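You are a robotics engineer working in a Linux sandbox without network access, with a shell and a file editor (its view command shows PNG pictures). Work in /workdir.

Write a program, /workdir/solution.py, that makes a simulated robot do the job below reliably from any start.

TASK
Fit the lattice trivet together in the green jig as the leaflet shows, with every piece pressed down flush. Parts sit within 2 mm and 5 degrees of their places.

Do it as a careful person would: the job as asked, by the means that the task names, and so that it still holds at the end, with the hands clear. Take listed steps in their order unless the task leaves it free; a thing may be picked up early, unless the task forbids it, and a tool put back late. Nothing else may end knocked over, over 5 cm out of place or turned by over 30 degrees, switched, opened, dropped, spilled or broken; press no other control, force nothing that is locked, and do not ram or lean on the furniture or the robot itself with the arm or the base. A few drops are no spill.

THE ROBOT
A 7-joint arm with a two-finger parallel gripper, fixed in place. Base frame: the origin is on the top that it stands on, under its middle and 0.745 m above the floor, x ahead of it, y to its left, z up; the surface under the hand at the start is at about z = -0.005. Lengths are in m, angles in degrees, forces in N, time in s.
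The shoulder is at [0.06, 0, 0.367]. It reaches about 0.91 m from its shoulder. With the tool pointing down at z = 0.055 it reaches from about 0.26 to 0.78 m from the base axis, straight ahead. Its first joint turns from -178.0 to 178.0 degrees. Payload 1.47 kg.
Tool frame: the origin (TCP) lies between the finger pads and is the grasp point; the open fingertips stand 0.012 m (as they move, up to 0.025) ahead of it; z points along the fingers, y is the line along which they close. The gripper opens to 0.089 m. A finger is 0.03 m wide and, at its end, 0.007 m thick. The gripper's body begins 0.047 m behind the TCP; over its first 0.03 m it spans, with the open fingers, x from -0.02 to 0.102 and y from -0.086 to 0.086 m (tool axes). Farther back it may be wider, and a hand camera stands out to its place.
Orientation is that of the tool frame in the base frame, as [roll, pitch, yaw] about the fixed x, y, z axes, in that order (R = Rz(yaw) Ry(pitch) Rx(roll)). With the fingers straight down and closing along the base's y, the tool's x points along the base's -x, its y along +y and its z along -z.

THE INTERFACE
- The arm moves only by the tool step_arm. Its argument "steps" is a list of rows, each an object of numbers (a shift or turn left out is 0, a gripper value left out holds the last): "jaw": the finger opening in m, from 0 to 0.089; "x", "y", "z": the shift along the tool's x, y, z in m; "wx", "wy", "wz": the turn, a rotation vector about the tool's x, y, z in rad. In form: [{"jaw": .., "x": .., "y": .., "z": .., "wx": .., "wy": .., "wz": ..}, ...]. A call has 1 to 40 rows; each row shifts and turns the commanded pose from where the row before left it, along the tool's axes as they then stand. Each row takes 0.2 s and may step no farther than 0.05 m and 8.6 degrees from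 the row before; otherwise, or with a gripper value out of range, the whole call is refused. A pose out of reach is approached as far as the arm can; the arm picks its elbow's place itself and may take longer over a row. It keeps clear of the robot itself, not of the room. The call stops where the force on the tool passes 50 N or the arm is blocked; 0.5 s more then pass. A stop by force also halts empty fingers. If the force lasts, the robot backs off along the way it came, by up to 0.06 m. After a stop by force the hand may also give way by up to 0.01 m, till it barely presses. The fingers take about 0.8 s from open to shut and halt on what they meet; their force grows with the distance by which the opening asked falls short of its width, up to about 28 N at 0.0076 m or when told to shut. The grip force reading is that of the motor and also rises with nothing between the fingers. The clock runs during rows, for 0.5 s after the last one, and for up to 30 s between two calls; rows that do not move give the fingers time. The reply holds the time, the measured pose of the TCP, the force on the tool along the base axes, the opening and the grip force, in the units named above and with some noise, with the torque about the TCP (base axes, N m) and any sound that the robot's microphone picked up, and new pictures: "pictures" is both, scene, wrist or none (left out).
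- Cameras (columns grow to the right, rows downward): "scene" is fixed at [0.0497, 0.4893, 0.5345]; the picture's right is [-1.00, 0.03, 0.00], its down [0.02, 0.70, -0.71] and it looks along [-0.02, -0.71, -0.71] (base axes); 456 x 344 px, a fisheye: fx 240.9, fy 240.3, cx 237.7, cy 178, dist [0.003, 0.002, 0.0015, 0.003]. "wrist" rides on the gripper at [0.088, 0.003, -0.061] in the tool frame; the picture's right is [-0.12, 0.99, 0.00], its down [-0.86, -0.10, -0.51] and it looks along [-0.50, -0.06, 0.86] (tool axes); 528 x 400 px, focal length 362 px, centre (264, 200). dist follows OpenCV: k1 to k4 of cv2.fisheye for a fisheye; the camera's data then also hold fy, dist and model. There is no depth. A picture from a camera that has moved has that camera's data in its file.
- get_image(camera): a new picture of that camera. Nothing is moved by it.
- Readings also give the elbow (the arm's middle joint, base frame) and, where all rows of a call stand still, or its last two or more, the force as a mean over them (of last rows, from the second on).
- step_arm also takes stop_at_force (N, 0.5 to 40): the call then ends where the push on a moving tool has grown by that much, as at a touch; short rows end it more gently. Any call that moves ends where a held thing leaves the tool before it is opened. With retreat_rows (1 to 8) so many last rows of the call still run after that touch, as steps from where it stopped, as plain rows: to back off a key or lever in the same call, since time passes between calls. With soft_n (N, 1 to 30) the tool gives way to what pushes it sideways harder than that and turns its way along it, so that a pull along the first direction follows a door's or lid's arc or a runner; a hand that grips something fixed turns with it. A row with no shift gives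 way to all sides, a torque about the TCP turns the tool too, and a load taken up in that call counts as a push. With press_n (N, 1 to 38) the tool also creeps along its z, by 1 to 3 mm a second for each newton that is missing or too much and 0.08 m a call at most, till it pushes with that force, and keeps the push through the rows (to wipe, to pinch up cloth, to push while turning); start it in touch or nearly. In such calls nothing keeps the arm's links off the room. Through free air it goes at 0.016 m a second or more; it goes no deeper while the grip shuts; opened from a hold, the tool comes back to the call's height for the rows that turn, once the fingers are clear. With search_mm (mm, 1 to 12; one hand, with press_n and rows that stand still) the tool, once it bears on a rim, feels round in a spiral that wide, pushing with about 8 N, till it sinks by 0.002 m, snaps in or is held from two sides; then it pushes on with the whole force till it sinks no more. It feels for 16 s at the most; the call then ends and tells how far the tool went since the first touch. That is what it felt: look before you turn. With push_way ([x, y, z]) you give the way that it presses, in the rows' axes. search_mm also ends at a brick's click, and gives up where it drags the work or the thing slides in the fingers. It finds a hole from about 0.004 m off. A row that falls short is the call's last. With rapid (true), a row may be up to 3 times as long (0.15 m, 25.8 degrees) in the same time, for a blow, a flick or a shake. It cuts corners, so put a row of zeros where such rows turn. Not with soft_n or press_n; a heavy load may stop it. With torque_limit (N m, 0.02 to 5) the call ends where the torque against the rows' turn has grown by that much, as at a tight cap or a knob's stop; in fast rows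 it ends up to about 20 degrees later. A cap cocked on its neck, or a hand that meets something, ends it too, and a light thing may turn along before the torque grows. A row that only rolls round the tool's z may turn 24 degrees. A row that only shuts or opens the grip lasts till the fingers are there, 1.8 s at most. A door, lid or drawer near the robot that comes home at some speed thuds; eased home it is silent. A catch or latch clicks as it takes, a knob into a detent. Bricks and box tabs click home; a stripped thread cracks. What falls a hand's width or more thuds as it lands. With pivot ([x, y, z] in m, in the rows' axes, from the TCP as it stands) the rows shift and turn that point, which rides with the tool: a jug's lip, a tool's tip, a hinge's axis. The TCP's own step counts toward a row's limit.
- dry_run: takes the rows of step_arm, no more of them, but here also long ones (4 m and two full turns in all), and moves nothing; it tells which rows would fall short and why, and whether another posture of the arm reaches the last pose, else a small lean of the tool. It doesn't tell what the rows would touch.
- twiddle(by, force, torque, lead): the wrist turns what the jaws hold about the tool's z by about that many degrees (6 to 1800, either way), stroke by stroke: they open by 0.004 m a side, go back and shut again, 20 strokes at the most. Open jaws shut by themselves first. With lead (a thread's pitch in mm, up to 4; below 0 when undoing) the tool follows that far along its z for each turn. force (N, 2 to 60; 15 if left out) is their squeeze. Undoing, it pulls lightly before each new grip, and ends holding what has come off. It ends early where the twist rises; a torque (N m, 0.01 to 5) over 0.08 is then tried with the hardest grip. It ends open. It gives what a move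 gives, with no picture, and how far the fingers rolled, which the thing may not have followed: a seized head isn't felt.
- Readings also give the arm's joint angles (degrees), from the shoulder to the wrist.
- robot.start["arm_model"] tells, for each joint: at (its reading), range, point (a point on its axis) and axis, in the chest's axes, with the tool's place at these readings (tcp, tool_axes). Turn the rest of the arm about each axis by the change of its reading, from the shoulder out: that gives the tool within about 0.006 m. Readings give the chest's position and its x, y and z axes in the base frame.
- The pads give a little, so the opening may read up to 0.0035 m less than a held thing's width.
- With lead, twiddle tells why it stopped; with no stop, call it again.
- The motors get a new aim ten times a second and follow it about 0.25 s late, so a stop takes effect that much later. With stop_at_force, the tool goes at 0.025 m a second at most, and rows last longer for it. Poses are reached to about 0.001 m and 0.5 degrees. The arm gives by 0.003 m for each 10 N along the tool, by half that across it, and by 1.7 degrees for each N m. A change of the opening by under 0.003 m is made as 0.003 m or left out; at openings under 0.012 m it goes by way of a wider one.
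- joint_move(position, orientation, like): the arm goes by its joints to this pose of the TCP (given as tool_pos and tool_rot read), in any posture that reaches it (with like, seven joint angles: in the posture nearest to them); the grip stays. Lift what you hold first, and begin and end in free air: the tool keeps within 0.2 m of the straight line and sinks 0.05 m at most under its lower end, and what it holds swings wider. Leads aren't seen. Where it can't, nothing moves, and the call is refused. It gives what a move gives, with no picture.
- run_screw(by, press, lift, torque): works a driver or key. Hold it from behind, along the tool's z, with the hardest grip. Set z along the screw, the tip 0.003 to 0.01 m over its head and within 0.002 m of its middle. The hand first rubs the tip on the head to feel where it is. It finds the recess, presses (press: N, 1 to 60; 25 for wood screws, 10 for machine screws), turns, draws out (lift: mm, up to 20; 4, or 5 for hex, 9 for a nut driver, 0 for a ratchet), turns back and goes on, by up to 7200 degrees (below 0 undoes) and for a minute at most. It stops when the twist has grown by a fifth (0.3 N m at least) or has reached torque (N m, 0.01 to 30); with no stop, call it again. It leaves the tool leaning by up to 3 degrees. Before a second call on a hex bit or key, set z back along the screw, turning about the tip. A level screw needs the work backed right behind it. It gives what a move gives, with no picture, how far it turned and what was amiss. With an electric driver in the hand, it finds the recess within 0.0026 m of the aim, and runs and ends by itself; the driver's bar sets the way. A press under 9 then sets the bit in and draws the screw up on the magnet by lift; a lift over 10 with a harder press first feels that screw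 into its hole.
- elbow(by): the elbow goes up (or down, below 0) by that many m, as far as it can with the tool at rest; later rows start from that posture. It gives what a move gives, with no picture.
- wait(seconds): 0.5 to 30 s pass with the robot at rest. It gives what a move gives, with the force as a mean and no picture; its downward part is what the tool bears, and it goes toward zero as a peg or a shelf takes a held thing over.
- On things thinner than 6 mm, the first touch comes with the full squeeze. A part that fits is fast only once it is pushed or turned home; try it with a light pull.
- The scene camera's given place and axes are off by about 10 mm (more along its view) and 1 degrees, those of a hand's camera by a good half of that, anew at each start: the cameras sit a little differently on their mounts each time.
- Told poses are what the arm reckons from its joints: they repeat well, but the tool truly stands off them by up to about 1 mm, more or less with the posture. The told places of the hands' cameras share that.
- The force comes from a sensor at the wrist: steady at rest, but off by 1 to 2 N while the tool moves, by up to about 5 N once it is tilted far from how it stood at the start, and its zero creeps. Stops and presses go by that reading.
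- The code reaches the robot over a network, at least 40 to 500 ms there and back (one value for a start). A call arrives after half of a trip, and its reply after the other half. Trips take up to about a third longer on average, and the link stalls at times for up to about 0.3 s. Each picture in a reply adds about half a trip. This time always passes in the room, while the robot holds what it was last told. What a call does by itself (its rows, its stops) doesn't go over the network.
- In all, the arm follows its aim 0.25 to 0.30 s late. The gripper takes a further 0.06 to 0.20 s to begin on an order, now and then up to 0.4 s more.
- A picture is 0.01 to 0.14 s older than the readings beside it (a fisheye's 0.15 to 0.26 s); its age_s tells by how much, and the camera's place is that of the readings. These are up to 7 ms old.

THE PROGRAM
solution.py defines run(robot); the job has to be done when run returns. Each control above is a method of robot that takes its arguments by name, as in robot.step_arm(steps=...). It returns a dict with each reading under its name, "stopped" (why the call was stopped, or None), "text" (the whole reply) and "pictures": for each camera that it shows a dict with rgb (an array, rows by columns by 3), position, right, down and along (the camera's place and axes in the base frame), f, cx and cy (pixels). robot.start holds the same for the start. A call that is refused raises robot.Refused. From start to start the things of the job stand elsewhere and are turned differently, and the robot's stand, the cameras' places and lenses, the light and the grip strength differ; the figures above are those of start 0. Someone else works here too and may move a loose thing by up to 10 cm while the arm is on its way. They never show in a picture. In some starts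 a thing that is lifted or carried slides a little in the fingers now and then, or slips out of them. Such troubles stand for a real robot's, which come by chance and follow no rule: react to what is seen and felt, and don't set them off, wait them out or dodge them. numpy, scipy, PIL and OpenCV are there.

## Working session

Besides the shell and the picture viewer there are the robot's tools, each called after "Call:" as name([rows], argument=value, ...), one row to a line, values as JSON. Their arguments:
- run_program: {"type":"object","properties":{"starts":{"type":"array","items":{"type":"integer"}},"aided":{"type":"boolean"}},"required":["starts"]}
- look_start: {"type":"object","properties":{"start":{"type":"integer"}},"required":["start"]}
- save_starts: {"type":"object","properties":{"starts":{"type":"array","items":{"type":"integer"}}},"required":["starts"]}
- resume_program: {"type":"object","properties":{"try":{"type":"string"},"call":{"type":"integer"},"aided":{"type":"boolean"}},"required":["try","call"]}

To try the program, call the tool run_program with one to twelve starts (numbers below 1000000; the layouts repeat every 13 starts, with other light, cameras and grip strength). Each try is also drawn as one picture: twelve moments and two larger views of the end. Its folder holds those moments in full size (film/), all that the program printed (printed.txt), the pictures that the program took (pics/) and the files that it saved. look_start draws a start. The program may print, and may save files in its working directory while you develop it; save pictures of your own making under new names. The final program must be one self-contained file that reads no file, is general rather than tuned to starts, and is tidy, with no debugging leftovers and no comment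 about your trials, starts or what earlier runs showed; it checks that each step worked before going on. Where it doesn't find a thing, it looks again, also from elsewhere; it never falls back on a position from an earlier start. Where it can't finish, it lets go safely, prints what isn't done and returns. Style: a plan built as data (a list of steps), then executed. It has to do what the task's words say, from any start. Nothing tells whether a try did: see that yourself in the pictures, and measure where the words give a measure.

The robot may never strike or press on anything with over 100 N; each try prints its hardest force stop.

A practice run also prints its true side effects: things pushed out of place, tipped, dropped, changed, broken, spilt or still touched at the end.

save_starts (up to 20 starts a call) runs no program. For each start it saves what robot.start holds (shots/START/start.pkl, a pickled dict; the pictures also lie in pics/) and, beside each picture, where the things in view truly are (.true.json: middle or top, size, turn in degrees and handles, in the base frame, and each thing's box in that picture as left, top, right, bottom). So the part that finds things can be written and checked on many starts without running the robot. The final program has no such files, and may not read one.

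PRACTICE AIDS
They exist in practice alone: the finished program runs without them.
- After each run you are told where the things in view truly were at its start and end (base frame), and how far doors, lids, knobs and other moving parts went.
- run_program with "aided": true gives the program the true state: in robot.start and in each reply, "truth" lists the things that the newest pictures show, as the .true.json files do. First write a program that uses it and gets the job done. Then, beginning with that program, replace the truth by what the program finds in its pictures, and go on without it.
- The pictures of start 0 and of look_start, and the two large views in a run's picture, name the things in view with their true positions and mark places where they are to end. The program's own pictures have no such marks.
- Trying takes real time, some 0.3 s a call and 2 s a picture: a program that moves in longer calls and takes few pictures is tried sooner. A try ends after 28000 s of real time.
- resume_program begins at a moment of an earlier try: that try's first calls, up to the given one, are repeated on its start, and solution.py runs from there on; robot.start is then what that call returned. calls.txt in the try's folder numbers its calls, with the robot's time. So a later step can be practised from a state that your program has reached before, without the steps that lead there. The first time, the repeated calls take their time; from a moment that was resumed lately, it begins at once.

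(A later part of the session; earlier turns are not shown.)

```bash
cd /workdir; cut -c1-900 $(ls -d runs/*_start0 | tail -1)/out.txt
```

```text
[-34.3, 9.0, 47.3, 122.5, -8.6, 51.8, -24.6] 4.2
go [ 0.49 -0.34  0.2 ] err [-0.1 -0.8 -1.5] [ 0.3 -0.1  0. ] None [-54.9, 25.0, 17.7, 107.2, -9.5, 49.5, -36.6] [0.1, -0.1, 0.0] 7.8
[-54.9, 25.0, 17.7, 107.3, -9.5, 49.4, -36.6] 8.8
go [ 0.49 -0.34  0.06] err [ 0.4 -0.3 -0.2] [ 0.1  0.1 -0. ] None [-52.2, 41.1, 13.6, 108.0, -16.3, 32.7, -32.0] [0.2, -0.2, -0.2] 10.5
wait [ 0.5 -0.1 -0.3] [ 0.1  0.2 -0. ] None [0.2, -0.3, 0.0] [0.06, 0.03, 0.0] 0.0888 0.1 11.8
wait [ 0.5 -0.1 -0.3] [ 0.1  0.2 -0. ] None [0.1, -0.3, -0.1] [0.07, 0.02, 0.0] 0.0888 0.1 13.0
wait [ 0.5 -0.1 -0.3] [ 0.1  0.2 -0. ] None [0.1, -0.3, 0.0] [0.06, 0.02, -0.01] 0.0888 0.1 14.3
zero [ 0.4 -0.1 -0.3] [ 0.1  0.2 -0. ] None [0.2, -0.5, -0.1] [0.09, 0.03, 0.0] 0.0888 0.0 15.2
zero [ 0.5 -0.1 -0.3] [ 0.1  0.2 -0. ] None [0.1, -0.4, -0.1] [0.08, 0.01, 0.0] 0.0888 0.0 16.2
zero [ 0.4 -0.1 -0.3] [ 0.1  0.2 -0. ] None [0.0, -0.2, -0.1] [0.06, 0.01, 0.0] 0.0888 0.1 17.2
zero [ 0.5 -0.1 -0.3] [ 0.1  0.2 -0. ] None [0.0, -0.3, -0.2] [0.06, 0.01, 0.0] 0.0888 0.0 18.2
corr [ 0.5 -0.1 -0.3] [ 0.1  0.2 -0. ] None [0.0, -0.4, -0.2] [0.07, 0.0, 0.0] 0.0888 0.2 19.2
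corr [-0.1  0.1 -0.1] [-0.4 -0.3 -0. ] None [-0.1, -0.1, -0.1] [0.02, -0.02, 0.0] 0.0888 0.1 20.1
corr [0.5 0.2 1.2] [0.  0.3 0. ] None [0.1, -0.2, -0.2] [0.06, 0.01, 0.0] 0.0888 0.1 21.0
corr [-0.8 -0.1 -0.3] [ 0.1 -0.3  0. ] None [0.0, -0.2, -0.2] [0.04, -0.01, 0.01] 0.0888 0.0 22.0
corr [ 0.3  0.  -0.1] [-0.   0.3  0. ] None [0.1, -0.3, 0.1] [0.05, 0.0, 0.01] 0.0888 0.1 22.9
corr [ 0.1  0.1 -0.2] [ 0.1 -0.3  0. ] None [-0.2, -0.3, 0.1] [0.06, -0.04, 0.01] 0.0888 0.0 23.9
x+.3 [ 0.3  0.  -0.1] [ 0.1 -0.2  0. ] None [-0.2, -0.3, -0.1] [0.06, -0.04, 0.0] 0.0888 0.0 24.8
x+.3 [ 0.3  0.  -0.1] [ 0.1 -0.2  0. ] None [-0.2, -0.3, -0.1] [0.05, -0.04, 0.0] 0.0888 0.0 25.8
x+.3 [ 1.4  0.2 -0.3] [ 0.1 -0.3  0. ] None [0.0, -0.3, -0.1] [0.06, -0.02, 0.0] 0.0888 0.0 26.8
x+.3 [ 1.4  0.1 -0.2] [ 0.1 -0.2  0. ] None [-0.1, -0.3, -0.1] [0.06, -0.04, 0.0] 0.0888 0.0 27.7
x+.3 [ 1.4  0.1 -0.2] [ 0.1 -0.2  0. ] None [0.0, -0.1, -0.1] [0.04, -0.01, 0.0] 0.0888 0.0 28.9
x+.3 [ 1.4  0.1 -0.2] [ 0.1 -0.2  0. ] None [-0.1, -0.4, 0.1] [0.08, -0.03, 0.0] 0.0888 0.0 29.9
y-.3 [ 1.4  0.1 -0.2] [ 0.1 -0.2  0. ] None [-0.1, -0.4, 0.0] [0.07, -0.02, 0.0] 0.0888 0.0 30.8
y-.3 [ 1.8 -0.5 -0.3] [ 0.1 -0.3  0. ] None [-0.5, -0.2, -0.4] [0.07, -0.07, -0.01] 0.0888 0.0 31.7
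y-.3 [ 1.7 -0.4 -0.1] [ 0.1 -0.2  0. ] None [0.1, -0.2, 0.1] [0.04, 0.01, -0.01] 0.0888 0.2 32.7
y-.3 [ 1.6 -1.6 -0.4] [ 0.1 -0.2  0. ] None [-0.2, -0.3, 0.0] [0.06, -0.04, -0.01] 0.0888 0.0 33.6
y-.3 [ 1.5 -1.4 -0.4] [ 0.1 -0.2  0. ] None [0.1, -0.2, -0.2] [0.06, 0.02, -0.01] 0.0888 0.1 34.6
y-.3 [ 1.6 -1.5 -0.4] [ 0.1 -0.2  0. ] None [0.0, -0.2, -0.2] [0.05, 0.0, -0.01] 0.0888 0.1 35.5
y+.3 [ 1.6 -1.4 -0.4] [ 0.1 -0.2  0. ] None [-0.1, -0.3, -0.1] [0.07, -0.02, -0.01] 0.0888 0.0 36.5
y+.3 [ 1.6 -1.4 -0.4] [ 0.1 -0.2  0. ] None [-0.2, -0.2, -0.1] [0.05, -0.03, -0.01] 0.0888 0.0 37.4
y+.3 [ 1.6 -1.4 -0.4] [ 0.1 -0.2  0. ] None [-0.1, -0.3, 0.1] [0.06, -0.01, -0.01] 0.0888 0.0 38.4
y+.3 [ 1.6 -0.3 -0.6] [ 0.1 -0.3  0. ] None [-0.2, -0.2, -0.1] [0.04, -0.04, -0.01] 0.0888 0.1 39.4
wz.1 [ 1.6 -0.4 -0.6] [ 0.1 -0.2  0. ] None [-0.1, -0.3, 0.0] [0.06, -0.03, -0.01] 0.0888 0.0 40.4
wz.1 [ 1.6 -0.4 -0.6] [ 0.1 -0.2  0. ] None [-0.2, -0.2, 0.0] [0.05, -0.02, -0.01] 0.0888 0.1 41.4
wz.1 [ 1.6 -0.5 -0.6] [ 0.1 -0.2  0. ] None [-0.2, -0.2, -0.3] [0.05, -0.04, 0.0] 0.0888 0.0 42.3
wz.1 [ 1.5 -0.5 -0.6] [ 0.1 -0.3  0.5] None [-0.1, -0.2, 0.1] [0.05, -0.02, 0.0] 0.0888 0.0 43.4
jaw [ 1.5 -0.4 -0.7] [ 0.1 -0.3  0.5] None [-0.1, -0.3, 0.0] [0.07, -0.02, 0.0] 0.0199 0.0 44.9
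jaw [ 1.5 -0.4 -0.8] [ 0.1 -0.3  0.5] None [-0.1, -0.4, -0.1] [0.07, -0.02, 0.0] 0.0 22.0 46.4
touch [  2.3  -0.2 -28.3] [ 0.1 -0.2  0.5] stopped in row 8: the force on the tool changed by as much as was asked; the commanded pose now lies on the row's line, as far along as the tool got [0.0, -0.4, 0.4] [0.07, 0.0, -0.01] 0.0 22.4 48.8
wait [  2.2  -0.2 -28.3] [ 0.1 -0.2  0.5] None [0.2, -0.4, 0.2] [0.07, -0.01, 0.0] 0.0 23.0 50.0
zero [  2.2  -0.2 -28.3] [ 0.1 -0.2  0.5] None [0.1, -0.3, 0.1] [0.06, 0.0, 0.0] 0.0 22.7 51.2
zero [  2.2  -0.2 -28.3] [ 0.1 -0.2  0.5] None [0.2, -0.4, 0.1] [0.08, 0.01, 0.0] 0.0 22.3 52.3
z+2 [  2.3  -0.3 -28.3] [ 0.  -0.1  0.4] None [-0.2, 0.6, 3.4] [0.1, -0.04, 0.01] 0.0 22.9 53.3
zero [  2.3  -0.3 -28.4] [ 0.1 -0.1  0.4] None [-0.2, 0.8, 3.6] [0.07, -0.04, 0.01] 0.0 23.2 54.5
up [  1.1  -0.8 -19.2] [ 0.1 -0.3  0.5] None [0.1, -0.4, 0.0] [0.06, 0.01, 0.0] 0.0 22.9 55.4
touch [  1.7  -0.6 -28.3] [ 0.1 -0.3  0.5] stopped in row 13: the force on the tool changed by as much as was asked; the commanded pose now lies on the row's line, as far along as the tool got [-0.2, -0.4, 0.5] [0.09, 0.0, 0.01] 0.0 22.3 58.7
wait [  1.7  -0.6 -28.3] [ 0.1 -0.3  0.5] None [-0.2, -0.6, 0.3] [0.11, 0.0, 0.01] 0.0 22.4 59.9
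zero [  1.7  -0.6 -28.3] [ 0.1 -0.3  0.5] None [0.0, -0.3, 0.3] [0.07, 0.0, 0.02] 0.0 23.2 61.0
zero [  1.7  -0.6 -28.3] [ 0.1 -0.3  0.5] None [-0.1, -0.4, 0.3] [0.09, 0.0, 0.01] 0.0 22.9 62.1
z+2 [  1.9  -0.7 -28.3] [ 0.1 -0.2  0.4] None [-1.9, 0.8, 4.3] [0.11, -0.03, 0.04] 0.0 22.8 63.1
zero [  1.9  -0.7 -28.3] [ 0.1 -0.2  0.4] None [-1.9, 0.8, 4.3] [0.11, -0.04, 0.04] 0.0 22.7 64.2
up [  2.   -0.5 -18.5] [ 0.1 -0.3  0.5] None [0.2, -0.6, 0.1] [0.1, 0.03, 0.0] 0.0 22.7 65.3
press [  2.6  -1.  -28.6] [ 0.1 -0.1  0.4] None [-13.3, 10.1, 32.1] [0.34, 0.14, 0.0] 0.0 22.9 67.1
clock: 67.1
tool_pos: [0.4906, -0.346, 0.0314]
tool_rot: [-179.9, 0.1, 3.6]
ft_force: [-13.3, 10.1, 32.1]
mean force: [-7.2, 5.23, 17.12]
torque: [0.34, 0.14, 0.0]
width: 0.0
grip_force: 22.9
joint angles: [-50.5, 45.4, 11.9, 106.0, -16.7, 30.5, -31.3]
elbow: [0.2239, -0.1822, 0.536]
joints allow a turn about the tool's z of: [250.0, -170.0]
chest position: [-0.0002, 0.0003, 0.3669]
chest axes: [[1.0, 0.0, 0.0005], [0.0, 1.0, -0.0004], [-0.0005, 0.0004, 1.0]]
wait [  2.6  -1.  -28.6] [ 0.1 -0.1  0.4] None [-13.3, 10.1, 32.0] [0.33, 0.14, 0.03] 0.0 22.1 68.3
up30 [  1.8   0.3 -14.4] [ 0.2 -0.3  0.5] None [0.2, -0.4, -0.2] [0.08, 0.03, 0.0] 0.0 22.6 69.2
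{'stopped': None, 'text': 'every row is in reach', 'every row is in reach': '', 'truth': [{'name': 'short trivet strip', 'centre': [0.699, -0.149, 0.014], 'size': [0.142, 0.006, 0.018], 'yaw': -158.0, 'tilt': 0, 'foot_top_z': [0.005, 0.024]}, {'name': 'long trivet strip', 'centre': [0.712, -0.344, 0.014], 'size': [0.179, 0.006, 0.018], 'yaw': 11.0, 'tilt': 0, 'foot_top_z': [0.005, 0.024]}, {'name': 'short trivet strip', 'centre': [0.716, -0.191, 0.014], 'size': [0.142, 0.006, 0.018], 'yaw': -158.0, 'tilt': 0, 'foot_top_z': [0.005, 0.024]}, {'name': 'long trivet strip', 'centre': [0.72, -0.389, 0.014], 'size': [0.179, 0.006, 0.018], 'yaw': 11.0, 'tilt': 0, 'foot_top_z': [0.005, 0.024]}, {'name': 'short trivet strip', 'centre': [0.71, -0.243, 0.014], 'size': [0.142, 0.006, 0.018], 'yaw': -157.0, 'tilt': 0, 'foot_top_z': [0.005, 0.024]}, {'name': 'long trivet strip', 'centre': [0.729, -0.43
{'stopped': None, 'text': 'would fall short: row 2 (row 2: the arm is stretched; short by 0.191 m and 0.0 degrees; no clear posture reaches the last pose from here)', 'would fall short': 'row 2 (row 2: the arm is stretched; short by 0.191 m and 0.0 degrees; no clear posture reaches the last pose from here)', 'truth': [{'name': 'short trivet strip', 'centre': [0.699, -0.149, 0.014], 'size': [0.142, 0.006, 0.018], 'yaw': -158.0, 'tilt': 0, 'foot_top_z': [0.005, 0.024]}, {'name': 'long trivet strip', 'centre': [0.712, -0.344, 0.014], 'size': [0.179, 0.006, 0.018], 'yaw': 11.0, 'tilt': 0, 'foot_top_z': [0.005, 0.024]}, {'name': 'short trivet strip', 'centre': [0.716, -0.191, 0.014], 'size': [0.142, 0.006, 0.018], 'yaw': -158.0, 'tilt': 0, 'foot_top_z': [0.005, 0.024]}, {'name': 'long trivet strip', 'centre': [0.72, -0.389, 0.014], 'size': [0.179, 0.006, 0.018], 'yaw': 11.0, 'tilt': 0, 'foot_
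dict_keys(['stopped', 'text', 'taken', 'truth', 'pictures']) taken
```

```bash
cd /workdir; cat > dev/f1.py <<'EOF'
exec(open('dev/base.py').read())
D=[pickle.load(open(f'data/survey{s}.pkl','rb')) for s in range(1,13)]
out=[]
K=cv2.getStructuringElement(cv2.MORPH_ELLIPSE,(15,15))
for d in D:
    l=np.log(cv2.GaussianBlur(d['log'][0]['pictures']['wrist']['rgb'].astype(np.float32),(0,0),0.7)+8)
    dark=cv2.morphologyEx(l[...,1],cv2.MORPH_BLACKHAT,K)
    red=cv2.morphologyEx(l[...,0]-l[...,1],cv2.MORPH_TOPHAT,K)
    br=cv2.morphologyEx(l[...,1],cv2.MORPH_TOPHAT,K)
    out.append(np.clip(np.stack([br/1.0,dark/1.0,red/0.4],-1)*255,0,255).astype(np.uint8))
m=np.vstack([np.hstack(out[i*4:i*4+4]) for i in range(3)])
cv2.imwrite('pics/m.png',cv2.resize(m,None,fx=0.8,fy=0.8,interpolation=cv2.INTER_AREA))
EOF
python3 dev/f1.py
```

```text
(no output)
```

View /workdir/pics/m.png

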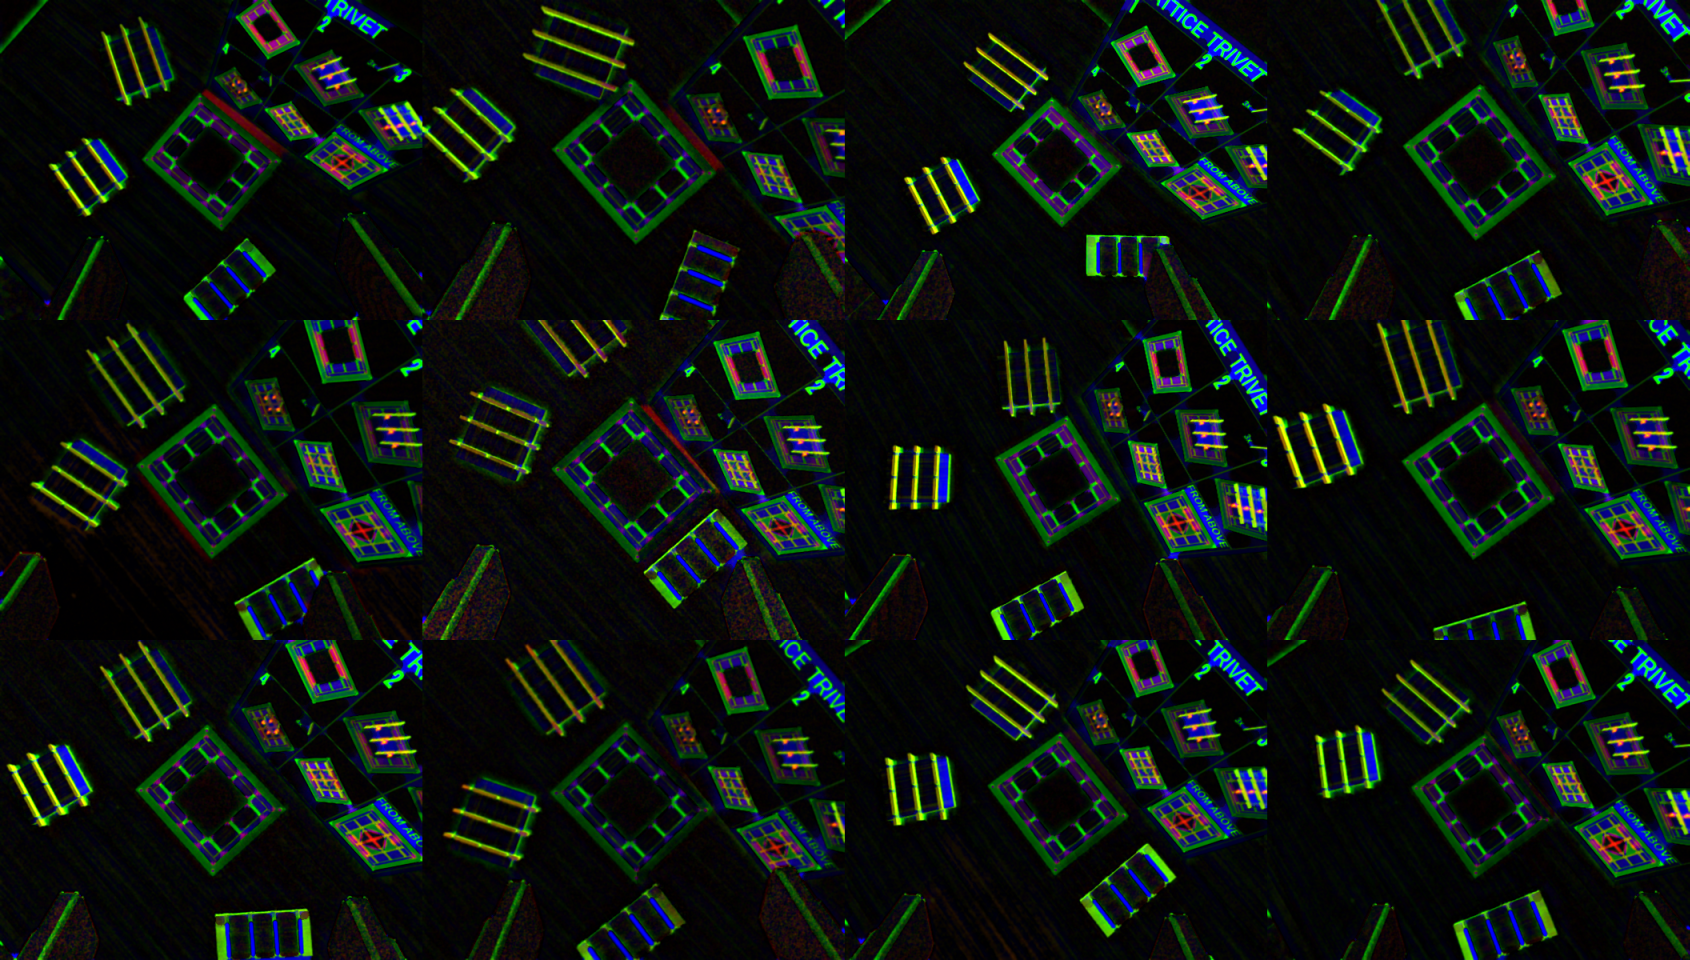

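```bash
cd /workdir; cat > dev/p1_geometry.py <<'EOF'
from dataclasses import dataclass, field
from itertools import product

import cv2
import numpy as np
from numpy.linalg import inv, norm
from scipy.ndimage import gaussian_filter1d
from scipy.optimize import least_squares
from scipy.spatial.transform import Rotation

MM = 0.001

# The kit at size 1; its true size is measured on the jig.
PITCH = 52 * MM                          # between neighbouring strips
THICK, HEIGHT = 6 * MM, 18 * MM          # section of every piece
LENGTH = {"short": 140 * MM, "long": 176 * MM, "diagonal": 64.6 * MM}
SLOT = 3.4 * MM                          # half the width of a slot in the jig
NOTCH = 4.2 * MM                         # half the mouth of a notch
INNER = (88.4 * MM, 70.4 * MM)           # half sizes of the jig's pale frame ...
OUTER = (98.4 * MM, 80.4 * MM)
PLATE = (114 * MM, 96 * MM)              # ... and of its green plate
PLATE_TOP = 12 * MM                      # over the table
SHOULDER = 4.5 * MM                      # foot of the blocks' chamfer, over the plate
HOLDER_FLOOR = 10 * MM                   # floor of a holder's slot, over the table

# The robot.
SHOULDER_AT = np.array([0.06, 0.0, 0.367])
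TIP = 24.5 * MM                          # nearly shut fingertips, ahead of the TCP
FINGER = 15 * MM                         # half the width of a finger
DOWN = np.diag([1.0, -1.0, -1.0, 1.0])   # fingers down, hand camera toward +x


# ---------------------------------------------------------------- geometry

def frame(x=0.0, y=0.0, z=0.0, roll=0.0, pitch=0.0, yaw=0.0):
    """A 4 x 4 pose from a place and angles in degrees."""
    pose = np.eye(4)
    pose[:3, :3] = Rotation.from_euler("xyz", [roll, pitch, yaw], degrees=True).as_matrix()
    pose[:3, 3] = x, y, z
    return pose


def angles(pose):
    return Rotation.from_matrix(pose[:3, :3]).as_euler("xyz", degrees=True)


def apply(pose, points):
    return np.asarray(points) @ pose[:3, :3].T + pose[:3, 3]


def scaled(size):
    return np.diag([size, size, size, 1.0])


def wrap(angle, period=360.0):
    return (angle + period / 2) % period - period / 2


def heading(pose):
    return np.degrees(np.arctan2(pose[1, 0], pose[0, 0]))


def bearing(pose):
    """The direction from the arm's first axis to a pose."""
    x, y, _ = pose[:3, 3] - SHOULDER_AT
    return np.degrees(np.arctan2(y, x))


def radius(pose):
    return norm((pose[:3, 3] - SHOULDER_AT)[:2])


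def apart(a, b):
    return norm(a[:2, 3] - b[:2, 3])


def hidden(eye, points, boxes):
    """Which points one of the boxes, each (pose, half sizes), hides from the eye."""
    result = np.zeros(len(points), bool)
    for pose, half in boxes:
        start = apply(inv(pose), eye)
        ray = apply(inv(pose), points) - start + 1e-12
        a, b = (-np.array(half) - start) / ray, (np.array(half) - start) / ray
        enter, leave = np.minimum(a, b).max(1), np.maximum(a, b).min(1)
        result |= (enter < leave) & (enter < 1) & (leave > 0)
    return result


EOF
cat > dev/p2_vision.py <<'EOF'
# ---------------------------------------------------------------- pictures

class View:
    """A picture of the hand camera, with the camera's and the tool's pose."""

    def __init__(self, picture, tool, width, mount_error):
        self.rgb = picture["rgb"].astype(np.float32)
        self.focal = picture["f"]
        self.middle = np.array([picture["cx"], picture["cy"]]) - 0.5
        self.told = np.eye(4)
        self.told[:3] = np.transpose([picture[k] for k in ("right", "down", "along", "position")])
        self.camera = self.told @ mount_error
        self.tool = tool
        self.fingers = [(tool @ frame(y=side * (width / 2 + 11 * MM), z=TIP - 38 * MM),
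                         (FINGER + 2 * MM, 12.5 * MM, 40 * MM)) for side in (-1, 1)]

    def pixels(self, seen):
        """The pixels of points given in the camera's frame."""
        return self.middle + self.focal * seen[..., :2] / np.maximum(seen[..., 2:], 1e-4)

    def project(self, points):
        return self.pixels(apply(inv(self.camera), points))

    def shows(self, pixels, border=4):
        return ((pixels > border) & (pixels < 2 * self.middle - border)).all(-1)

    def colours(self, pixels):
        """The colours at a two-dimensional array of pixels."""
        return cv2.remap(self.rgb, pixels.astype(np.float32), None, cv2.INTER_LINEAR,
                         borderMode=cv2.BORDER_REPLICATE)


class Plan:
    """A view redrawn as a map of a level plane round `centre`, in log colours."""

    def __init__(self, view, centre, half, cell):
        steps = np.arange(-half, half, cell)
        x, y = np.meshgrid(steps, steps)
        self.cell = cell
        self.points = np.stack([x, y, 0 * x], -1) + centre[:3, 3]
        pixels = view.project(self.points)
        behind = hidden(view.camera[:3, 3], self.points.reshape(-1, 3), view.fingers)
        self.valid = view.shows(pixels, 0) & ~behind.reshape(x.shape)
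        self.log = np.log(cv2.GaussianBlur(view.colours(pixels), (0, 0), 0.7) + 8)

    def stencil(self, half, yaw):
        """The distances along and across a turned template, for each of its cells."""
        steps = np.arange(-int(half / self.cell), int(half / self.cell) + 1) * self.cell
        u, v = np.meshgrid(steps, steps)
        c, s = np.cos(np.radians(yaw)), np.sin(np.radians(yaw))
        return abs(u * c + v * s), abs(v * c - u * s)

    def ridges(self, image, width):
        """How far things narrower than `width` rise over their surroundings."""
        disc = cv2.getStructuringElement(cv2.MORPH_ELLIPSE, (int(width / self.cell) | 1,) * 2)
        return cv2.morphologyEx(image, cv2.MORPH_TOPHAT, disc)


def spot_jig(view):
    """The best match for the green plate with its pale frame: (score, pose, size)."""
    plan = Plan(view, frame(*view.camera[:2, 3], PLATE_TOP), 0.56, 4 * MM)
    green = plan.log[..., 1] - plan.log[..., 0]
    green[~plan.valid] = np.median(green[plan.valid])
    best = (-1.0, None, None)
    for size, yaw in product((0.88, 0.94, 1.0, 1.06, 1.12), range(0, 180, 5)):
        x, y = plan.stencil(0.17 * size, yaw)
        field_, ring, plate, window = [(x < a * size) & (y < b * size) for a, b in (
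            (PITCH + SLOT,) * 2, OUTER, PLATE, np.add(PLATE, 12 * MM))]
        window = window.astype(np.float32) / window.sum()
        pattern = field_ | plate & ~ring
        share = (pattern * window).sum()
        spread = cv2.filter2D(green ** 2, -1, window) - cv2.filter2D(green, -1, window) ** 2
        score = cv2.filter2D(green, -1, (pattern - share) * window)
        score /= np.sqrt((spread + 1e-3) * share * (1 - share))
        at = np.unravel_index(score.argmax(), score.shape)
        if score[at] > best[0]:
            best = (score[at], frame(*plan.points[at], yaw=yaw) @ frame(z=-SHOULDER), size)
    return best


def spot_pieces(view, kind, size, around, half):
    """Rough poses of bars like a `kind` of piece whose tops are level with `around`."""
    sunk = 0 if kind == "diagonal" else HEIGHT / 3
    plan = Plan(view, frame(z=-sunk) @ around, half, 1.5 * MM)
    red, green = plan.log[..., 0], plan.log[..., 1]
    if kind == "diagonal":
        bars = np.clip(plan.ridges(green, 16 * MM) / 0.4 - 0.5, 0, 1)
    else:
        bars = np.minimum(np.clip(plan.ridges(-green, 26 * MM) / 0.2 - 0.5, 0, 1),
                          np.clip(plan.ridges(red - green, 26 * MM) / 0.07 - 0.5, 0, 1))
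    bars = bars * plan.valid
    end = LENGTH[kind] * size / 2
    yaws, scores = np.arange(0, 180, 2), []
    for yaw in yaws:
        x, y = plan.stencil(end + 22 * MM, yaw)
        body, line = x < end, y < 2.5 * MM
        parts = ((body & line, 0.5), (body & line & (x > end - 14 * MM), 0.5),
                 (~body & line & (x < end + 14 * MM), -1.0), (body & (abs(y - 15 * MM) < 3 * MM), -1.0))
        scores.append(cv2.filter2D(bars, -1, sum(w * part / part.sum() for part, w in parts)))
    turn, score = np.argmax(scores, 0), np.max(scores, 0)
    found = []
    while len(found) < 10 and score.max() > 0.45:
        at = np.unravel_index(score.argmax(), score.shape)
        pose = frame(*plan.points[at], yaw=yaws[turn[at]]) @ frame(z=sunk)
        found.append((score[at], pose))
        local = abs(apply(inv(pose), plan.points))
        score[(local[..., 0] < end) & (local[..., 1] < 15 * MM)] = 0
    return found


# ---------------------------------------------------------------- fitting outlines to edges

def outline(edges, z, spacing):
    """Points and outward normals along edges (from, to), mirrored into all four quadrants.

    The solid lies to the left of each edge."""
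    points, normals = [], []
    for (a, b), flip in product(np.array(edges, float), product((1, -1), repeat=2)):
        count = max(2, round(norm(b - a) / spacing))
        way = (b - a) / norm(b - a)
        for share in np.arange(1, count + 1) / (count + 1):
            points.append([*(a + share * (b - a)) * flip, z])
            normals.append([way[1] * flip[0], -way[0] * flip[1], 0.0])
    return np.array(points), np.array(normals)


def jig_outline():
    """Where the jig's pale wood borders on its green plate."""
    edges, near, far = [], PITCH - SLOT, PITCH + SLOT
    for order in (1, -1):
        (a, b), (c, d) = INNER[::order], OUTER[::order]
        side = [((c, 0), (c, d)), ((far, near), (far, SLOT)), ((far, b), (far, far)),
                ((far, SLOT), (a, SLOT)), ((a, near), (far, near)), ((a, far), (a, near))]
        edges += [(p[::order], q[::order])[::order] for p, q in side]
    return outline(edges, SHOULDER, 3.5 * MM)


def piece_outline(kind):
    """The rim of a piece's top face; a piece's frame lies in the middle of that face."""
    end, side = LENGTH[kind] / 2, THICK / 2
    if kind == "diagonal":
        tip = [((end - a, a), (end - b, b)) for a, b in ((0, side / 2), (side / 2, side))]
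        return outline(tip + [((end - side, side), (0, side))], 0, 2 * MM)
    spans = [(0, end)] if kind == "long" else [(NOTCH, PITCH - NOTCH), (PITCH + NOTCH, end)]
    edges = []
    for a, b in spans:
        edges += [((b, -side / 3), (b, side)), ((b, side), (a, side))]
        edges += [((a, side), (a, -side / 3))] if a else []
    return outline(edges, 0, 3 * MM)


OUTLINE = {"jig": jig_outline(), **{kind: piece_outline(kind) for kind in LENGTH}}


@dataclass
class Marks:
    """The edge found in a picture near each visible point of an outline."""
    points: np.ndarray
    outward: np.ndarray
    pixels: np.ndarray
    across: np.ndarray
    found: np.ndarray

    def errors(self, view, seen):
        """The distance in pixels from each point, posed in the camera's frame, to its edge."""
        miss = ((view.pixels(apply(seen, self.points)) - self.pixels) * self.across).sum(1)
        return np.where(self.found, miss, 9.0)


def find_edges(view, kind, seen, reach, boxes):
    """Looks for an outline's edges up to `reach` from where the pose `seen` puts them."""
    points, outward = OUTLINE[kind]
    at = view.pixels(apply(seen, points))
    keep = view.shows(at) & ~hidden(view.camera[:3, 3], apply(view.camera @ seen, points),
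                                    view.fingers + list(boxes))
    if kind == "jig":
        # Only where the foot of the chamfer is itself the border to the green.
        ray = points - inv(seen)[:3, 3]
        slope = (ray * outward).sum(1) / -ray[:, 2]
        keep &= (slope < 0.9) & (slope > (-0.08 if reach < 2 * MM else -1.0))
    points, outward, at = points[keep], outward[keep], at[keep]
    if not keep.any():
        return Marks(points, outward, at, at, keep[keep])
    along = view.pixels(apply(seen, points + MM * np.cross(outward, [0, 0, 1]))) - at
    along /= norm(along, axis=1, keepdims=True)
    across = along[:, ::-1] * [1, -1]
    span = ((view.pixels(apply(seen, points + reach * outward)) - at) * across).sum(1, keepdims=True)
    across, span = across * np.sign(span), np.clip(abs(span), 1.5, 40)
    steps = np.arange(-span.max() - 4, span.max() + 4, 0.5)
    line = at[:, None] + steps[:, None] * across[:, None]
    profile = np.mean([view.colours(line + k * along[:, None]) for k in (-1, 0, 1)], 0)
    rise = gaussian_filter1d(profile, 1.4, axis=1, order=1)
    level = gaussian_filter1d(profile, 3, axis=1).mean(2) + 15
    strength = -rise[..., 0] if kind == "jig" else norm(rise, axis=2)
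    peaks = (strength >= np.roll(strength, 1, 1)) & (strength > np.roll(strength, -1, 1))
    peaks = strength * (peaks & (abs(steps) < span) & (strength > 0.035 * level))
    if kind == "jig":
        best = peaks.argmax(1)
    else:
        # The innermost clear edge is the top's; side faces and shadows lie beyond it.
        best = (peaks > 0.25 * peaks.max(1, keepdims=True)).argmax(1)
    a, b, c = [strength[np.arange(len(at)), best + k] for k in (-1, 0, 1)]
    shift = steps[best] + 0.25 * (a - c) / np.minimum(a - 2 * b + c, -1e-6)
    return Marks(points, outward, at + shift[:, None] * across, across, peaks.any(1))


@dataclass
class Fit:
    values: np.ndarray      # the fitted numbers
    doubt: np.ndarray       # their standard deviations
    support: float          # the share of the visible outline that lies on edges
    ends: float             # the same for the edges that run across the thing's length
    count: int              # how many points of the outline were visible


def fit_outlines(sights, poses, spread, reaches, boxes=()):
    """Fits numbers, expected within `spread` of zero, so that outlines lie on edges.

    `sights` lists (view, kind), and poses(numbers) gives the pose of each in its camera's frame."""
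    spread = np.array(spread, float)
    x = np.zeros(len(spread))
    for reach in reaches:
        marks = [find_edges(view, kind, seen, reach * MM, boxes)
                 for (view, kind), seen in zip(sights, poses(x * spread))]
        soft = max(0.35, 0.4 * reach)

        def errors(x):
            return np.concatenate([m.errors(view, seen)
                                   for m, (view, _), seen in zip(marks, sights, poses(x * spread))])

        def cost(x):
            miss = errors(x) / soft
            return np.r_[np.sign(miss) * np.sqrt(np.log1p(miss ** 2)), x]

        result = least_squares(cost, x, max_nfev=12, method="lm" if False else "trf")
        x = result.x
    good = abs(errors(x)) < 1.0
    crosswise = np.concatenate([abs(m.outward[:, 0]) > 0.5 for m in marks])
    doubt = np.sqrt(np.diag(inv(result.jac.T @ result.jac))) * spread
    return Fit(x * spread, doubt, good.sum() / max(len(good), 1),
               good[crosswise].sum() / max(crosswise.sum(), 1), len(good))


def calibrate(views, jig, size, mount_error):
    """Refines the jig's pose and size and the error of the camera's told place, all together."""
    def unpack(v):
        return jig @ frame(*v[:3], yaw=v[3]), size + v[4], mount_error @ frame(*v[5:11])

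    def poses(v):
        pose, grown, error = unpack(v)
        return [inv(view.told @ error @ frame(*slack)) @ pose @ scaled(grown)
                for view, slack in zip(views, v[11:].reshape(-1, 6))]

    spread = [10 * MM] * 3 + [3, 0.05] + [6 * MM] * 3 + [0.6] * 3
    spread += ([0.25 * MM] * 3 + [0.04] * 3) * len(views)
    fit = fit_outlines([(view, "jig") for view in views], poses, spread, (7, 4, 1.9, 1))
    return (*unpack(fit.values), fit.support)


EOF
cat > dev/t2.py <<'EOF'
exec(open('dev/p1_geometry.py').read());exec(open('dev/p2_vision.py').read())
import pickle,time,sys
np.set_printoptions(suppress=True,precision=2,linewidth=200)
def mk(r,me): return View(r['pictures']['wrist'],frame(*r['tool_pos'],*r['tool_rot']),r['width'],me)
NM={'short':'short trivet strip','long':'long trivet strip','diagonal':'pale diagonal'}
for s in range(13):
    L=pickle.load(open(f'data/survey{s}.pkl','rb'))['log'];t=time.time()
    me=np.eye(4);V=[mk(L[0],me)];sc,jig,size=spot_jig(V[0]);t1=time.time()-t
    for ks in ([],[2],[3],[4,5,6],[7,8]):
        V+=[mk(L[k],me) for k in ks]
        jig,size,me,sup=calibrate(V,jig,size,me)
    T=L[0]['truth'];Ls=[t['size'][0] for t in T if t['name']==NM['long']][0];zt=[t['foot_top_z'] for t in T if t['name']==NM['long']][0]
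    top=jig[2,3]+(HOLDER_FLOOR+HEIGHT-PLATE_TOP)*size
    print(s,'score %.2f sup %.2f L %.1f true %s top %.1f true %s'%(sc,sup,176*size,Ls,top*1e3,zt[1]),me[:3,3]*1e3,angles(me),'t %.1f %.1f'%(t1,time.time()-t))
    for kind,k in (('long',9),('short',10),('diagonal',11)):
        tr=[frame(*t['centre'],yaw=t['yaw']) for t in L[k]['truth'] if t['name']==NM[kind]]
        for kk in (0,k):
            v=mk(L[kk],me);o=''
            for sc,p in spot_pieces(v,kind,size,frame(*(jig if kk==0 else tr[1])[:2,3],top),0.45 if kk==0 else 0.2):
                f=fit_outlines([(v,kind)],lambda x:[inv(v.camera)@p@frame(x[0],x[1],yaw=x[2])@scaled(size)],[.003,.002,2],(3,2,1))
                q=p@frame(*f.values[:2],yaw=f.values[2]);e=inv(min(tr,key=lambda t:apart(t,q)))@q
                o+=' [%.2f %.2f %.2f: '%(sc,f.support,f.ends)+('%.1f %.1f %.1f]'%(e[0,3]*1e3,e[1,3]*1e3,wrap(heading(e),180)) if norm(e[:2,3])<.02 else 'FALSE]')
            print('   ',kind[:4],kk,o)
EOF
OMP_NUM_THREADS=1 python3 dev/t2.py > /tmp/o.txt; grep score /tmp/o.txt; head -28 /tmp/o.txt | cut -c1-230
```

```text
0 score 0.82 sup 0.99 L 178.6 true 0.179 top 23.5 true 0.024 [ -0.12   2.76 -16.3 ] [ 0.21 -0.8   0.15] t 1.5 3.0
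1 score 0.82 sup 1.00 L 179.5 true 0.18 top 21.4 true 0.021 [2.21 2.07 5.37] [ 0.02 -0.48  0.4 ] t 1.4 2.9
2 score 0.82 sup 1.00 L 179.4 true 0.179 top 23.7 true 0.023 [-6.07  2.75  5.95] [ 0.75  0.14 -0.2 ] t 1.5 3.0
3 score 0.84 sup 0.99 L 171.1 true 0.172 top 26.9 true 0.027 [ 2.04 -3.04 -4.28] [-0.14 -0.22 -0.42] t 1.4 2.8
4 score 0.81 sup 0.99 L 168.6 true 0.169 top 25.9 true 0.026 [-0.94  2.91  2.86] [-0.4  -0.15 -0.96] t 1.6 2.9
5 score 0.83 sup 0.99 L 167.0 true 0.167 top 23.5 true 0.022 [ 2.92 -3.13  5.37] [ 0.24 -0.5   0.14] t 1.4 2.9
6 score 0.82 sup 1.00 L 184.9 true 0.185 top 21.3 true 0.021 [-0.14 -5.26 -7.4 ] [ 0.08 -0.28 -0.02] t 1.5 2.9
7 score 0.86 sup 1.00 L 163.3 true 0.164 top 19.7 true 0.019 [-0.41 -0.12  0.81] [ 0.52 -0.06 -0.11] t 1.4 2.8
8 score 0.87 sup 1.00 L 172.6 true 0.173 top 22.9 true 0.023 [-1.4  -6.15  3.95] [-0.17  0.13  0.02] t 1.4 2.8
9 score 0.86 sup 0.99 L 167.1 true 0.167 top 23.0 true 0.023 [ 2.86 -2.33  0.58] [-0.06  0.8   0.11] t 1.4 2.7
10 score 0.80 sup 0.99 L 180.2 true 0.18 top 24.6 true 0.026 [-0.24  5.13 -3.83] [-0.25  0.51 -0.  ] t 1.5 3.0
11 score 0.84 sup 1.00 L 179.6 true 0.18 top 25.4 true 0.025 [ 1.5  -1.58  0.16] [-0.25 -0.08  0.  ] t 1.5 2.7
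12 score 0.87 sup 1.00 L 174.3 true 0.174 top 22.4 true 0.022 [3.37 2.52 1.03] [0.87 0.36 0.12] t 1.4 2.7
0 score 0.82 sup 0.99 L 178.6 true 0.179 top 23.5 true 0.024 [ -0.12   2.76 -16.3 ] [ 0.21 -0.8   0.15] t 1.5 3.0
    long 0  [0.81 0.73 0.75: -0.5 -2.0 1.0] [0.78 0.99 1.00: -0.0 -0.5 -0.5] [0.76 0.67 0.75: -0.5 1.9 -2.4] [0.65 0.74 0.00: FALSE] [0.64 0.74 0.00: FALSE] [0.61 0.71 0.00: FALSE] [0.47 0.46 0.62: FALSE] [0.45 0.22 1.00: FALSE]
    long 9  [0.81 0.92 0.50: -0.4 0.6 -0.5] [0.80 1.00 1.00: 0.1 0.0 -0.4] [0.49 0.97 0.88: 0.4 0.2 -0.5] [0.48 0.34 0.75: FALSE] [0.48 0.19 0.25: FALSE] [0.47 0.35 0.75: FALSE]
    shor 0  [0.79 0.84 0.50: -1.0 -0.2 -0.4] [0.79 0.67 0.56: -0.4 0.9 3.1] [0.78 0.88 0.62: 1.1 -0.5 -0.2] [0.66 0.72 0.12: FALSE] [0.66 0.73 0.12: FALSE] [0.61 0.62 0.34: FALSE] [0.52 0.41 0.41: FALSE] [0.45 0.40 0.25: FALSE] [0
    shor 10  [0.92 0.88 0.59: 0.5 -0.7 -0.1] [0.85 0.88 0.75: 0.5 -0.8 -0.5] [0.82 0.92 0.84: 0.5 -0.6 -0.3] [0.79 0.31 0.08: FALSE]
    diag 0  [0.99 1.00 1.00: 0.2 0.7 -0.2] [0.97 1.00 1.00: -0.4 -0.5 -0.8] [0.97 1.00 1.00: 1.0 0.7 -0.2] [0.96 1.00 1.00: 0.4 0.6 0.4] [0.56 0.56 0.50: FALSE] [0.50 0.57 0.56: FALSE] [0.49 0.33 0.11: FALSE] [0.48 0.55 0.62: FALS
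    diag 11  [0.98 1.00 1.00: 0.2 -0.6 -0.3] [0.97 1.00 1.00: -0.0 0.5 0.4] [0.96 1.00 1.00: -0.4 0.4 -0.1] [0.96 1.00 1.00: 0.2 0.5 -0.1]
1 score 0.82 sup 1.00 L 179.5 true 0.18 top 21.4 true 0.021 [2.21 2.07 5.37] [ 0.02 -0.48  0.4 ] t 1.4 2.9
    long 0  [0.84 0.96 0.62: 0.5 -3.9 0.2] [0.79 0.94 0.50: -5.6 -4.2 0.2] [0.77 0.78 0.50: -6.0 -3.9 -0.2] [0.65 0.69 0.50: FALSE] [0.64 0.66 0.50: FALSE] [0.59 0.84 0.00: FALSE] [0.51 0.16 1.00: FALSE] [0.46 0.23 0.75: FALSE]
    long 9  [0.91 1.00 1.00: -0.2 -3.2 0.2] [0.88 0.84 1.00: 0.1 -3.0 0.1] [0.80 0.95 1.00: 0.3 -3.5 0.3]
    shor 0  [0.95 0.87 0.66: -0.1 3.9 -0.2] [0.95 0.89 0.69: 1.3 10.4 -0.2] [0.72 0.77 0.43: -6.2 4.0 -0.2] [0.63 0.63 0.19: FALSE] [0.61 0.61 0.31: FALSE] [0.61 0.50 0.06: FALSE]
    shor 10  [0.95 0.96 0.84: -0.2 1.1 -0.2] [0.95 0.95 0.81: 0.4 0.9 -0.2] [0.93 0.77 0.81: -0.1 1.2 -0.1]
    diag 0  [0.98 1.00 1.00: 1.3 -2.4 -0.1] [0.97 1.00 1.00: 0.2 -1.6 0.0] [0.96 1.00 1.00: 1.4 -2.3 -0.1] [0.75 1.00 1.00: 1.4 -2.3 0.2] [0.62 0.44 0.50: FALSE] [0.51 0.45 0.31: FALSE]
    diag 11  [0.97 1.00 1.00: -1.7 0.1 0.1] [0.97 1.00 1.00: -0.8 -1.4 0.1] [0.96 1.00 1.00: -0.8 -0.9 0.1] [0.96 1.00 1.00: -0.8 -1.3 0.3]
2 score 0.82 sup 1.00 L 179.4 true 0.179 top 23.7 true 0.023 [-6.07  2.75  5.95] [ 0.75  0.14 -0.2 ] t 1.5 3.0
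    long 0  [0.94 0.97 0.88: 0.6 -1.2 -0.0] [0.93 0.94 0.75: 0.5 -1.3 -0.1] [0.87 0.94 1.00: 0.6 -0.7 0.0] [0.63 0.65 0.00: FALSE] [0.63 0.65 0.00: FALSE] [0.61 0.87 1.00: FALSE] [0.47 0.14 0.62: FALSE]
    long 9  [0.91 0.73 1.00: 0.7 -0.3 0.0] [0.86 0.97 1.00: 0.2 -0.4 -0.0] [0.84 0.96 1.00: 0.1 0.2 0.1]
    shor 0  [0.89 0.86 0.59: -0.6 0.1 -0.4] [0.85 0.69 0.25: 6.9 0.5 -0.4] [0.85 0.88 0.62: -1.1 0.7 -0.3] [0.71 0.28 0.12: FALSE] [0.65 0.44 0.00: FALSE] [0.65 0.46 0.03: FALSE] [0.46 0.12 0.12: FALSE]
    shor 10  [0.95 0.88 0.62: 0.6 -0.5 -0.4] [0.92 0.88 0.66: 0.0 -0.2 -0.4] [0.90 0.78 0.62: 0.7 -0.8 -0.4]
    diag 0  [0.96 1.00 1.00: 1.6 -0.9 -0.4] [0.95 1.00 1.00: 1.7 -0.6 -0.4] [0.93 1.00 1.00: 1.7 -1.2 -0.7]
    diag 11  [0.95 1.00 1.00: -0.0 -0.8 -0.4] [0.94 1.00 1.00: -0.1 -1.2 -0.5] [0.94 1.00 1.00: 0.1 -0.4 -0.7] [0.93 1.00 1.00: -0.1 -1.5 -0.7]
3 score 0.84 sup 0.99 L 171.1 true 0.172 top 26.9 true 0.027 [ 2.04 -3.04 -4.28] [-0.14 -0.22 -0.42] t 1.4 2.8
    long 0  [0.87 1.00 1.00: 1.1 0.4 0.6] [0.85 1.00 1.00: 0.8 -0.1 0.6] [0.81 0.97 1.00: 0.5 -0.8 0.7] [0.64 0.73 0.50: FALSE] [0.62 0.65 0.00: FALSE] [0.55 0.56 0.00: FALSE] [0.48 0.60 0.75: FALSE] [0.45 0.65 0.50: FALSE] [0.45 
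    long 9  [0.90 0.98 1.00: 0.1 0.6 0.6] [0.86 1.00 1.00: -0.2 -0.5 0.6] [0.86 0.95 1.00: 0.2 0.1 0.6]
    shor 0  [0.94 0.81 0.84: 0.8 2.5 -2.8] [0.92 0.77 0.43: -5.0 1.2 0.5] [0.67 0.54 0.19: FALSE] [0.65 0.51 0.34: FALSE] [0.65 0.61 0.19: FALSE] [0.63 0.71 1.00: 0.1 4.6 5.4] [0.52 0.54 0.47: FALSE] [0.52 0.47 0.41: FALSE] [0.51 
    shor 10  [0.93 0.97 0.91: 0.6 0.4 0.5] [0.92 0.98 0.94: 0.3 -0.4 0.5] [0.91 0.94 0.78: 0.2 0.5 0.4]
    diag 0  [0.98 1.00 1.00: 1.2 -0.1 0.5] [0.93 1.00 1.00: 1.7 -0.4 0.2] [0.67 0.57 0.50: FALSE] [0.58 0.76 0.31: FALSE] [0.51 0.58 0.69: FALSE] [0.51 0.49 0.25: FALSE] [0.48 0.42 0.50: FALSE] [0.47 0.41 0.62: FALSE]
    diag 11  [0.98 1.00 1.00: 0.1 -0.7 0.6] [0.98 1.00 1.00: -0.1 0.6 0.6] [0.97 1.00 1.00: 0.3 0.9 0.6] [0.97 1.00 1.00: 0.5 -0.5 0.7]
```

```bash
cd /workdir; cat > dev/t3.py <<'EOF'
exec(open('dev/p1_geometry.py').read());exec(open('dev/p2_vision.py').read())
import pickle,time,sys
np.set_printoptions(suppress=True,precision=2,linewidth=200)
def mk(r,me): return View(r['pictures']['wrist'],frame(*r['tool_pos'],*r['tool_rot']),r['width'],me)
for s in (1,10):
    L=pickle.load(open(f'data/survey{s}.pkl','rb'))['log']
    me=np.eye(4);V=[mk(L[0],me)];sc,jig,size=spot_jig(V[0])
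    for ks in ([],[2],[3],[4,5,6],[7,8]):
        V+=[mk(L[k],me) for k in ks]
        jig,size,me,sup=calibrate(V,jig,size,me);print(s,ks,jig[:3,3]*1e3,size*176,me[:3,3]*1e3,angles(me),round(sup,2))
    for k in (0,2,3,4,5,6,7,8):
        v=mk(L[k],me)
        f=fit_outlines([(v,'jig')],lambda x:[inv(v.camera)@jig@frame(*x[:3],yaw=x[3])@scaled(size)],[.003]*3+[1],(3,1.9,1))
        print('  ',k,f.values*[1e3,1e3,1e3,1],round(f.support,2),f.count,L[k]['chest axes'][0],(inv(v.tool)@v.told)[:3,3]*1e3)
    print([(t['name'][:5],t['centre'],t['yaw']) for t in L[9]['truth'] if 'long' in t['name']])
EOF
OMP_NUM_THREADS=1 python3 dev/t3.py; grep -E "long 9" /tmp/o.txt | cut -c1-110
```

```text
1 [] [ 437.8  -403.92    9.14] 179.6292675113391 [0.44 0.05 0.56] [-0.21 -0.05  0.09] 1.0
1 [2] [ 441.59 -402.58    8.98] 179.91590633286614 [ 1.78 -0.19  0.45] [-0.1  -0.57 -0.07] 1.0
1 [3] [ 438.28 -401.9     8.52] 179.54445529304172 [3.89 2.27 1.63] [-0.12 -0.55  0.46] 1.0
1 [4, 5, 6] [ 439.95 -401.86    5.19] 179.4580968707277 [2.51 2.28 5.34] [ 0.02 -0.52  0.51] 1.0
1 [7, 8] [ 440.05 -402.04    5.05] 179.50001746960027 [2.21 2.07 5.37] [ 0.02 -0.48  0.4 ] 1.0
   0 [-0.15  0.79  0.11 -0.03] 1.0 338 [1.0, 0.0, 0.0] [ 86.01   2.78 -59.97]
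   2 [-0.1  -0.46 -0.44  0.06] 1.0 308 [1.0, 0.0, 0.0] [ 85.86   2.59 -60.13]
   3 [ 0.33  0.22 -0.1   0.04] 0.99 338 [1.0, 0.0, 0.0] [ 85.88   2.27 -59.99]
   4 [ 0.18 -0.08  0.2  -0.02] 1.0 282 [1.0, 0.0, 0.0] [ 85.86   2.62 -60.33]
   5 [ 0.08 -0.27  0.16 -0.07] 0.99 352 [1.0, 0.0, 0.0] [ 86.1    2.75 -60.02]
   6 [ 0.5  -0.15  0.12 -0.06] 1.0 200 [1.0, 0.0, 0.0] [ 86.1    2.73 -60.13]
   7 [-0.15  0.43  0.05 -0.  ] 1.0 114 [1.0, 0.0, 0.0] [ 85.88   2.81 -60.37]
   8 [-0.01  0.36  0.01  0.04] 1.0 134 [1.0, 0.0, 0.0] [ 86.18   2.93 -60.05]
[('long ', [0.742, -0.436, 0.012], -33.0), ('long ', [0.717, -0.474, 0.012], -33.0), ('long ', [0.692, -0.513, 0.012], -33.0), ('long ', [0.717, -0.474, 0.0], 147.0)]
10 [] [ 498.48 -347.98    8.49] 178.8172954959589 [-0.76 -0.99  0.44] [-0.36  0.42  0.03] 1.0
10 [2] [ 498.52 -349.23    6.01] 180.73225773386443 [-0.83 -0.64 -2.8 ] [-0.23  0.49 -0.04] 1.0
10 [3] [ 494.06 -345.64    6.3 ] 180.32673836845393 [-0.67  4.97 -2.34] [-0.24  0.5  -0.4 ] 1.0
10 [4, 5, 6] [ 493.58 -345.56    8.26] 180.08499890180187 [-0.2   5.44 -3.67] [-0.22  0.5  -0.07] 1.0
10 [7, 8] [ 493.66 -345.75    8.26] 180.1706480739058 [-0.24  5.13 -3.83] [-0.25  0.51 -0.  ] 0.99
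   0 [0.12 0.1  0.01 0.03] 1.0 386 [1.0, 0.0, 0.0] [ 93.64  -4.6  -59.55]
   2 [-0.23 -0.18 -0.36  0.01] 1.0 305 [1.0, 0.0, 0.0] [ 93.26  -4.92 -59.54]
   3 [-0.39 -0.08 -0.21 -0.02] 0.99 340 [1.0, 0.0, 0.0] [ 93.42  -4.97 -59.88]
   4 [-0.07  0.22  0.34 -0.02] 0.99 290 [1.0, 0.0, 0.0] [ 93.22  -4.76 -59.74]
   5 [-0.06  0.4   0.21  0.02] 0.99 345 [1.0, 0.0, 0.0] [ 93.5   -4.78 -59.59]
   6 [-0.2   0.44 -0.1   0.  ] 1.0 200 [1.0, 0.0, 0.0] [ 93.63  -4.86 -59.77]
   7 [-0.03 -0.52 -0.12 -0.03] 0.98 120 [1.0, 0.0, 0.0] [ 93.61  -4.94 -59.69]
   8 [-0.03 -0.12  0.19 -0.01] 0.99 147 [1.0, 0.0, 0.0] [ 93.5   -4.66 -59.98]
[('long ', [0.764, -0.341, 0.016], -6.0), ('long ', [0.759, -0.387, 0.016], -6.0), ('long ', [0.755, -0.433, 0.016], -6.0), ('long ', [0.759, -0.387, 0.005], 174.0)]
    long 9  [0.81 0.92 0.50: -0.4 0.6 -0.5] [0.80 1.00 1.00: 0.1 0.0 -0.4] [0.49 0.97 0.88: 0.4 0.2 -0.5] [0.4
    long 9  [0.91 1.00 1.00: -0.2 -3.2 0.2] [0.88 0.84 1.00: 0.1 -3.0 0.1] [0.80 0.95 1.00: 0.3 -3.5 0.3]
    long 9  [0.91 0.73 1.00: 0.7 -0.3 0.0] [0.86 0.97 1.00: 0.2 -0.4 -0.0] [0.84 0.96 1.00: 0.1 0.2 0.1]
    long 9  [0.90 0.98 1.00: 0.1 0.6 0.6] [0.86 1.00 1.00: -0.2 -0.5 0.6] [0.86 0.95 1.00: 0.2 0.1 0.6]
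    long 9  [0.91 1.00 1.00: 0.2 0.1 -0.2] [0.86 0.84 1.00: 0.3 0.4 -0.2] [0.83 0.96 1.00: 0.3 0.2 -0.2]
    long 9  [0.92 0.99 1.00: 0.5 -0.1 0.3] [0.89 0.89 1.00: 0.8 -0.1 0.4] [0.87 0.87 1.00: 0.1 -0.6 0.4]
    long 9  [0.81 0.98 1.00: 1.2 -0.3 -0.0] [0.68 0.80 0.00: 14.8 0.5 -0.1] [0.63 0.91 0.12: -2.9 0.2 -0.1]
    long 9  [0.87 0.94 1.00: -0.5 -0.6 0.1] [0.86 0.99 1.00: 0.1 -1.2 -0.5] [0.86 1.00 1.00: 0.3 -0.8 0.1]
    long 9  [0.91 0.98 1.00: 0.2 -0.4 -0.7] [0.90 1.00 1.00: -0.0 -0.1 -0.6] [0.87 0.96 1.00: 0.1 -0.2 -0.7]
    long 9  [0.89 1.00 1.00: -0.6 -0.1 0.0] [0.86 0.86 1.00: -0.1 0.7 0.0] [0.84 1.00 1.00: -0.3 -0.2 0.1]
    long 9  [0.90 0.78 0.88: -0.4 1.1 0.2] [0.87 0.98 1.00: 0.2 0.5 0.2] [0.79 0.92 1.00: 0.3 0.8 0.2]
    long 9  [0.91 0.99 1.00: 0.1 0.1 0.4] [0.87 0.94 1.00: 0.2 0.1 0.4] [0.85 0.96 1.00: 0.1 0.2 0.4]
    long 9  [0.89 0.85 1.00: -0.5 -0.3 -0.2] [0.88 1.00 1.00: 0.2 -0.3 -0.2] [0.83 0.94 1.00: 0.1 0.2 -0.2] [0
```

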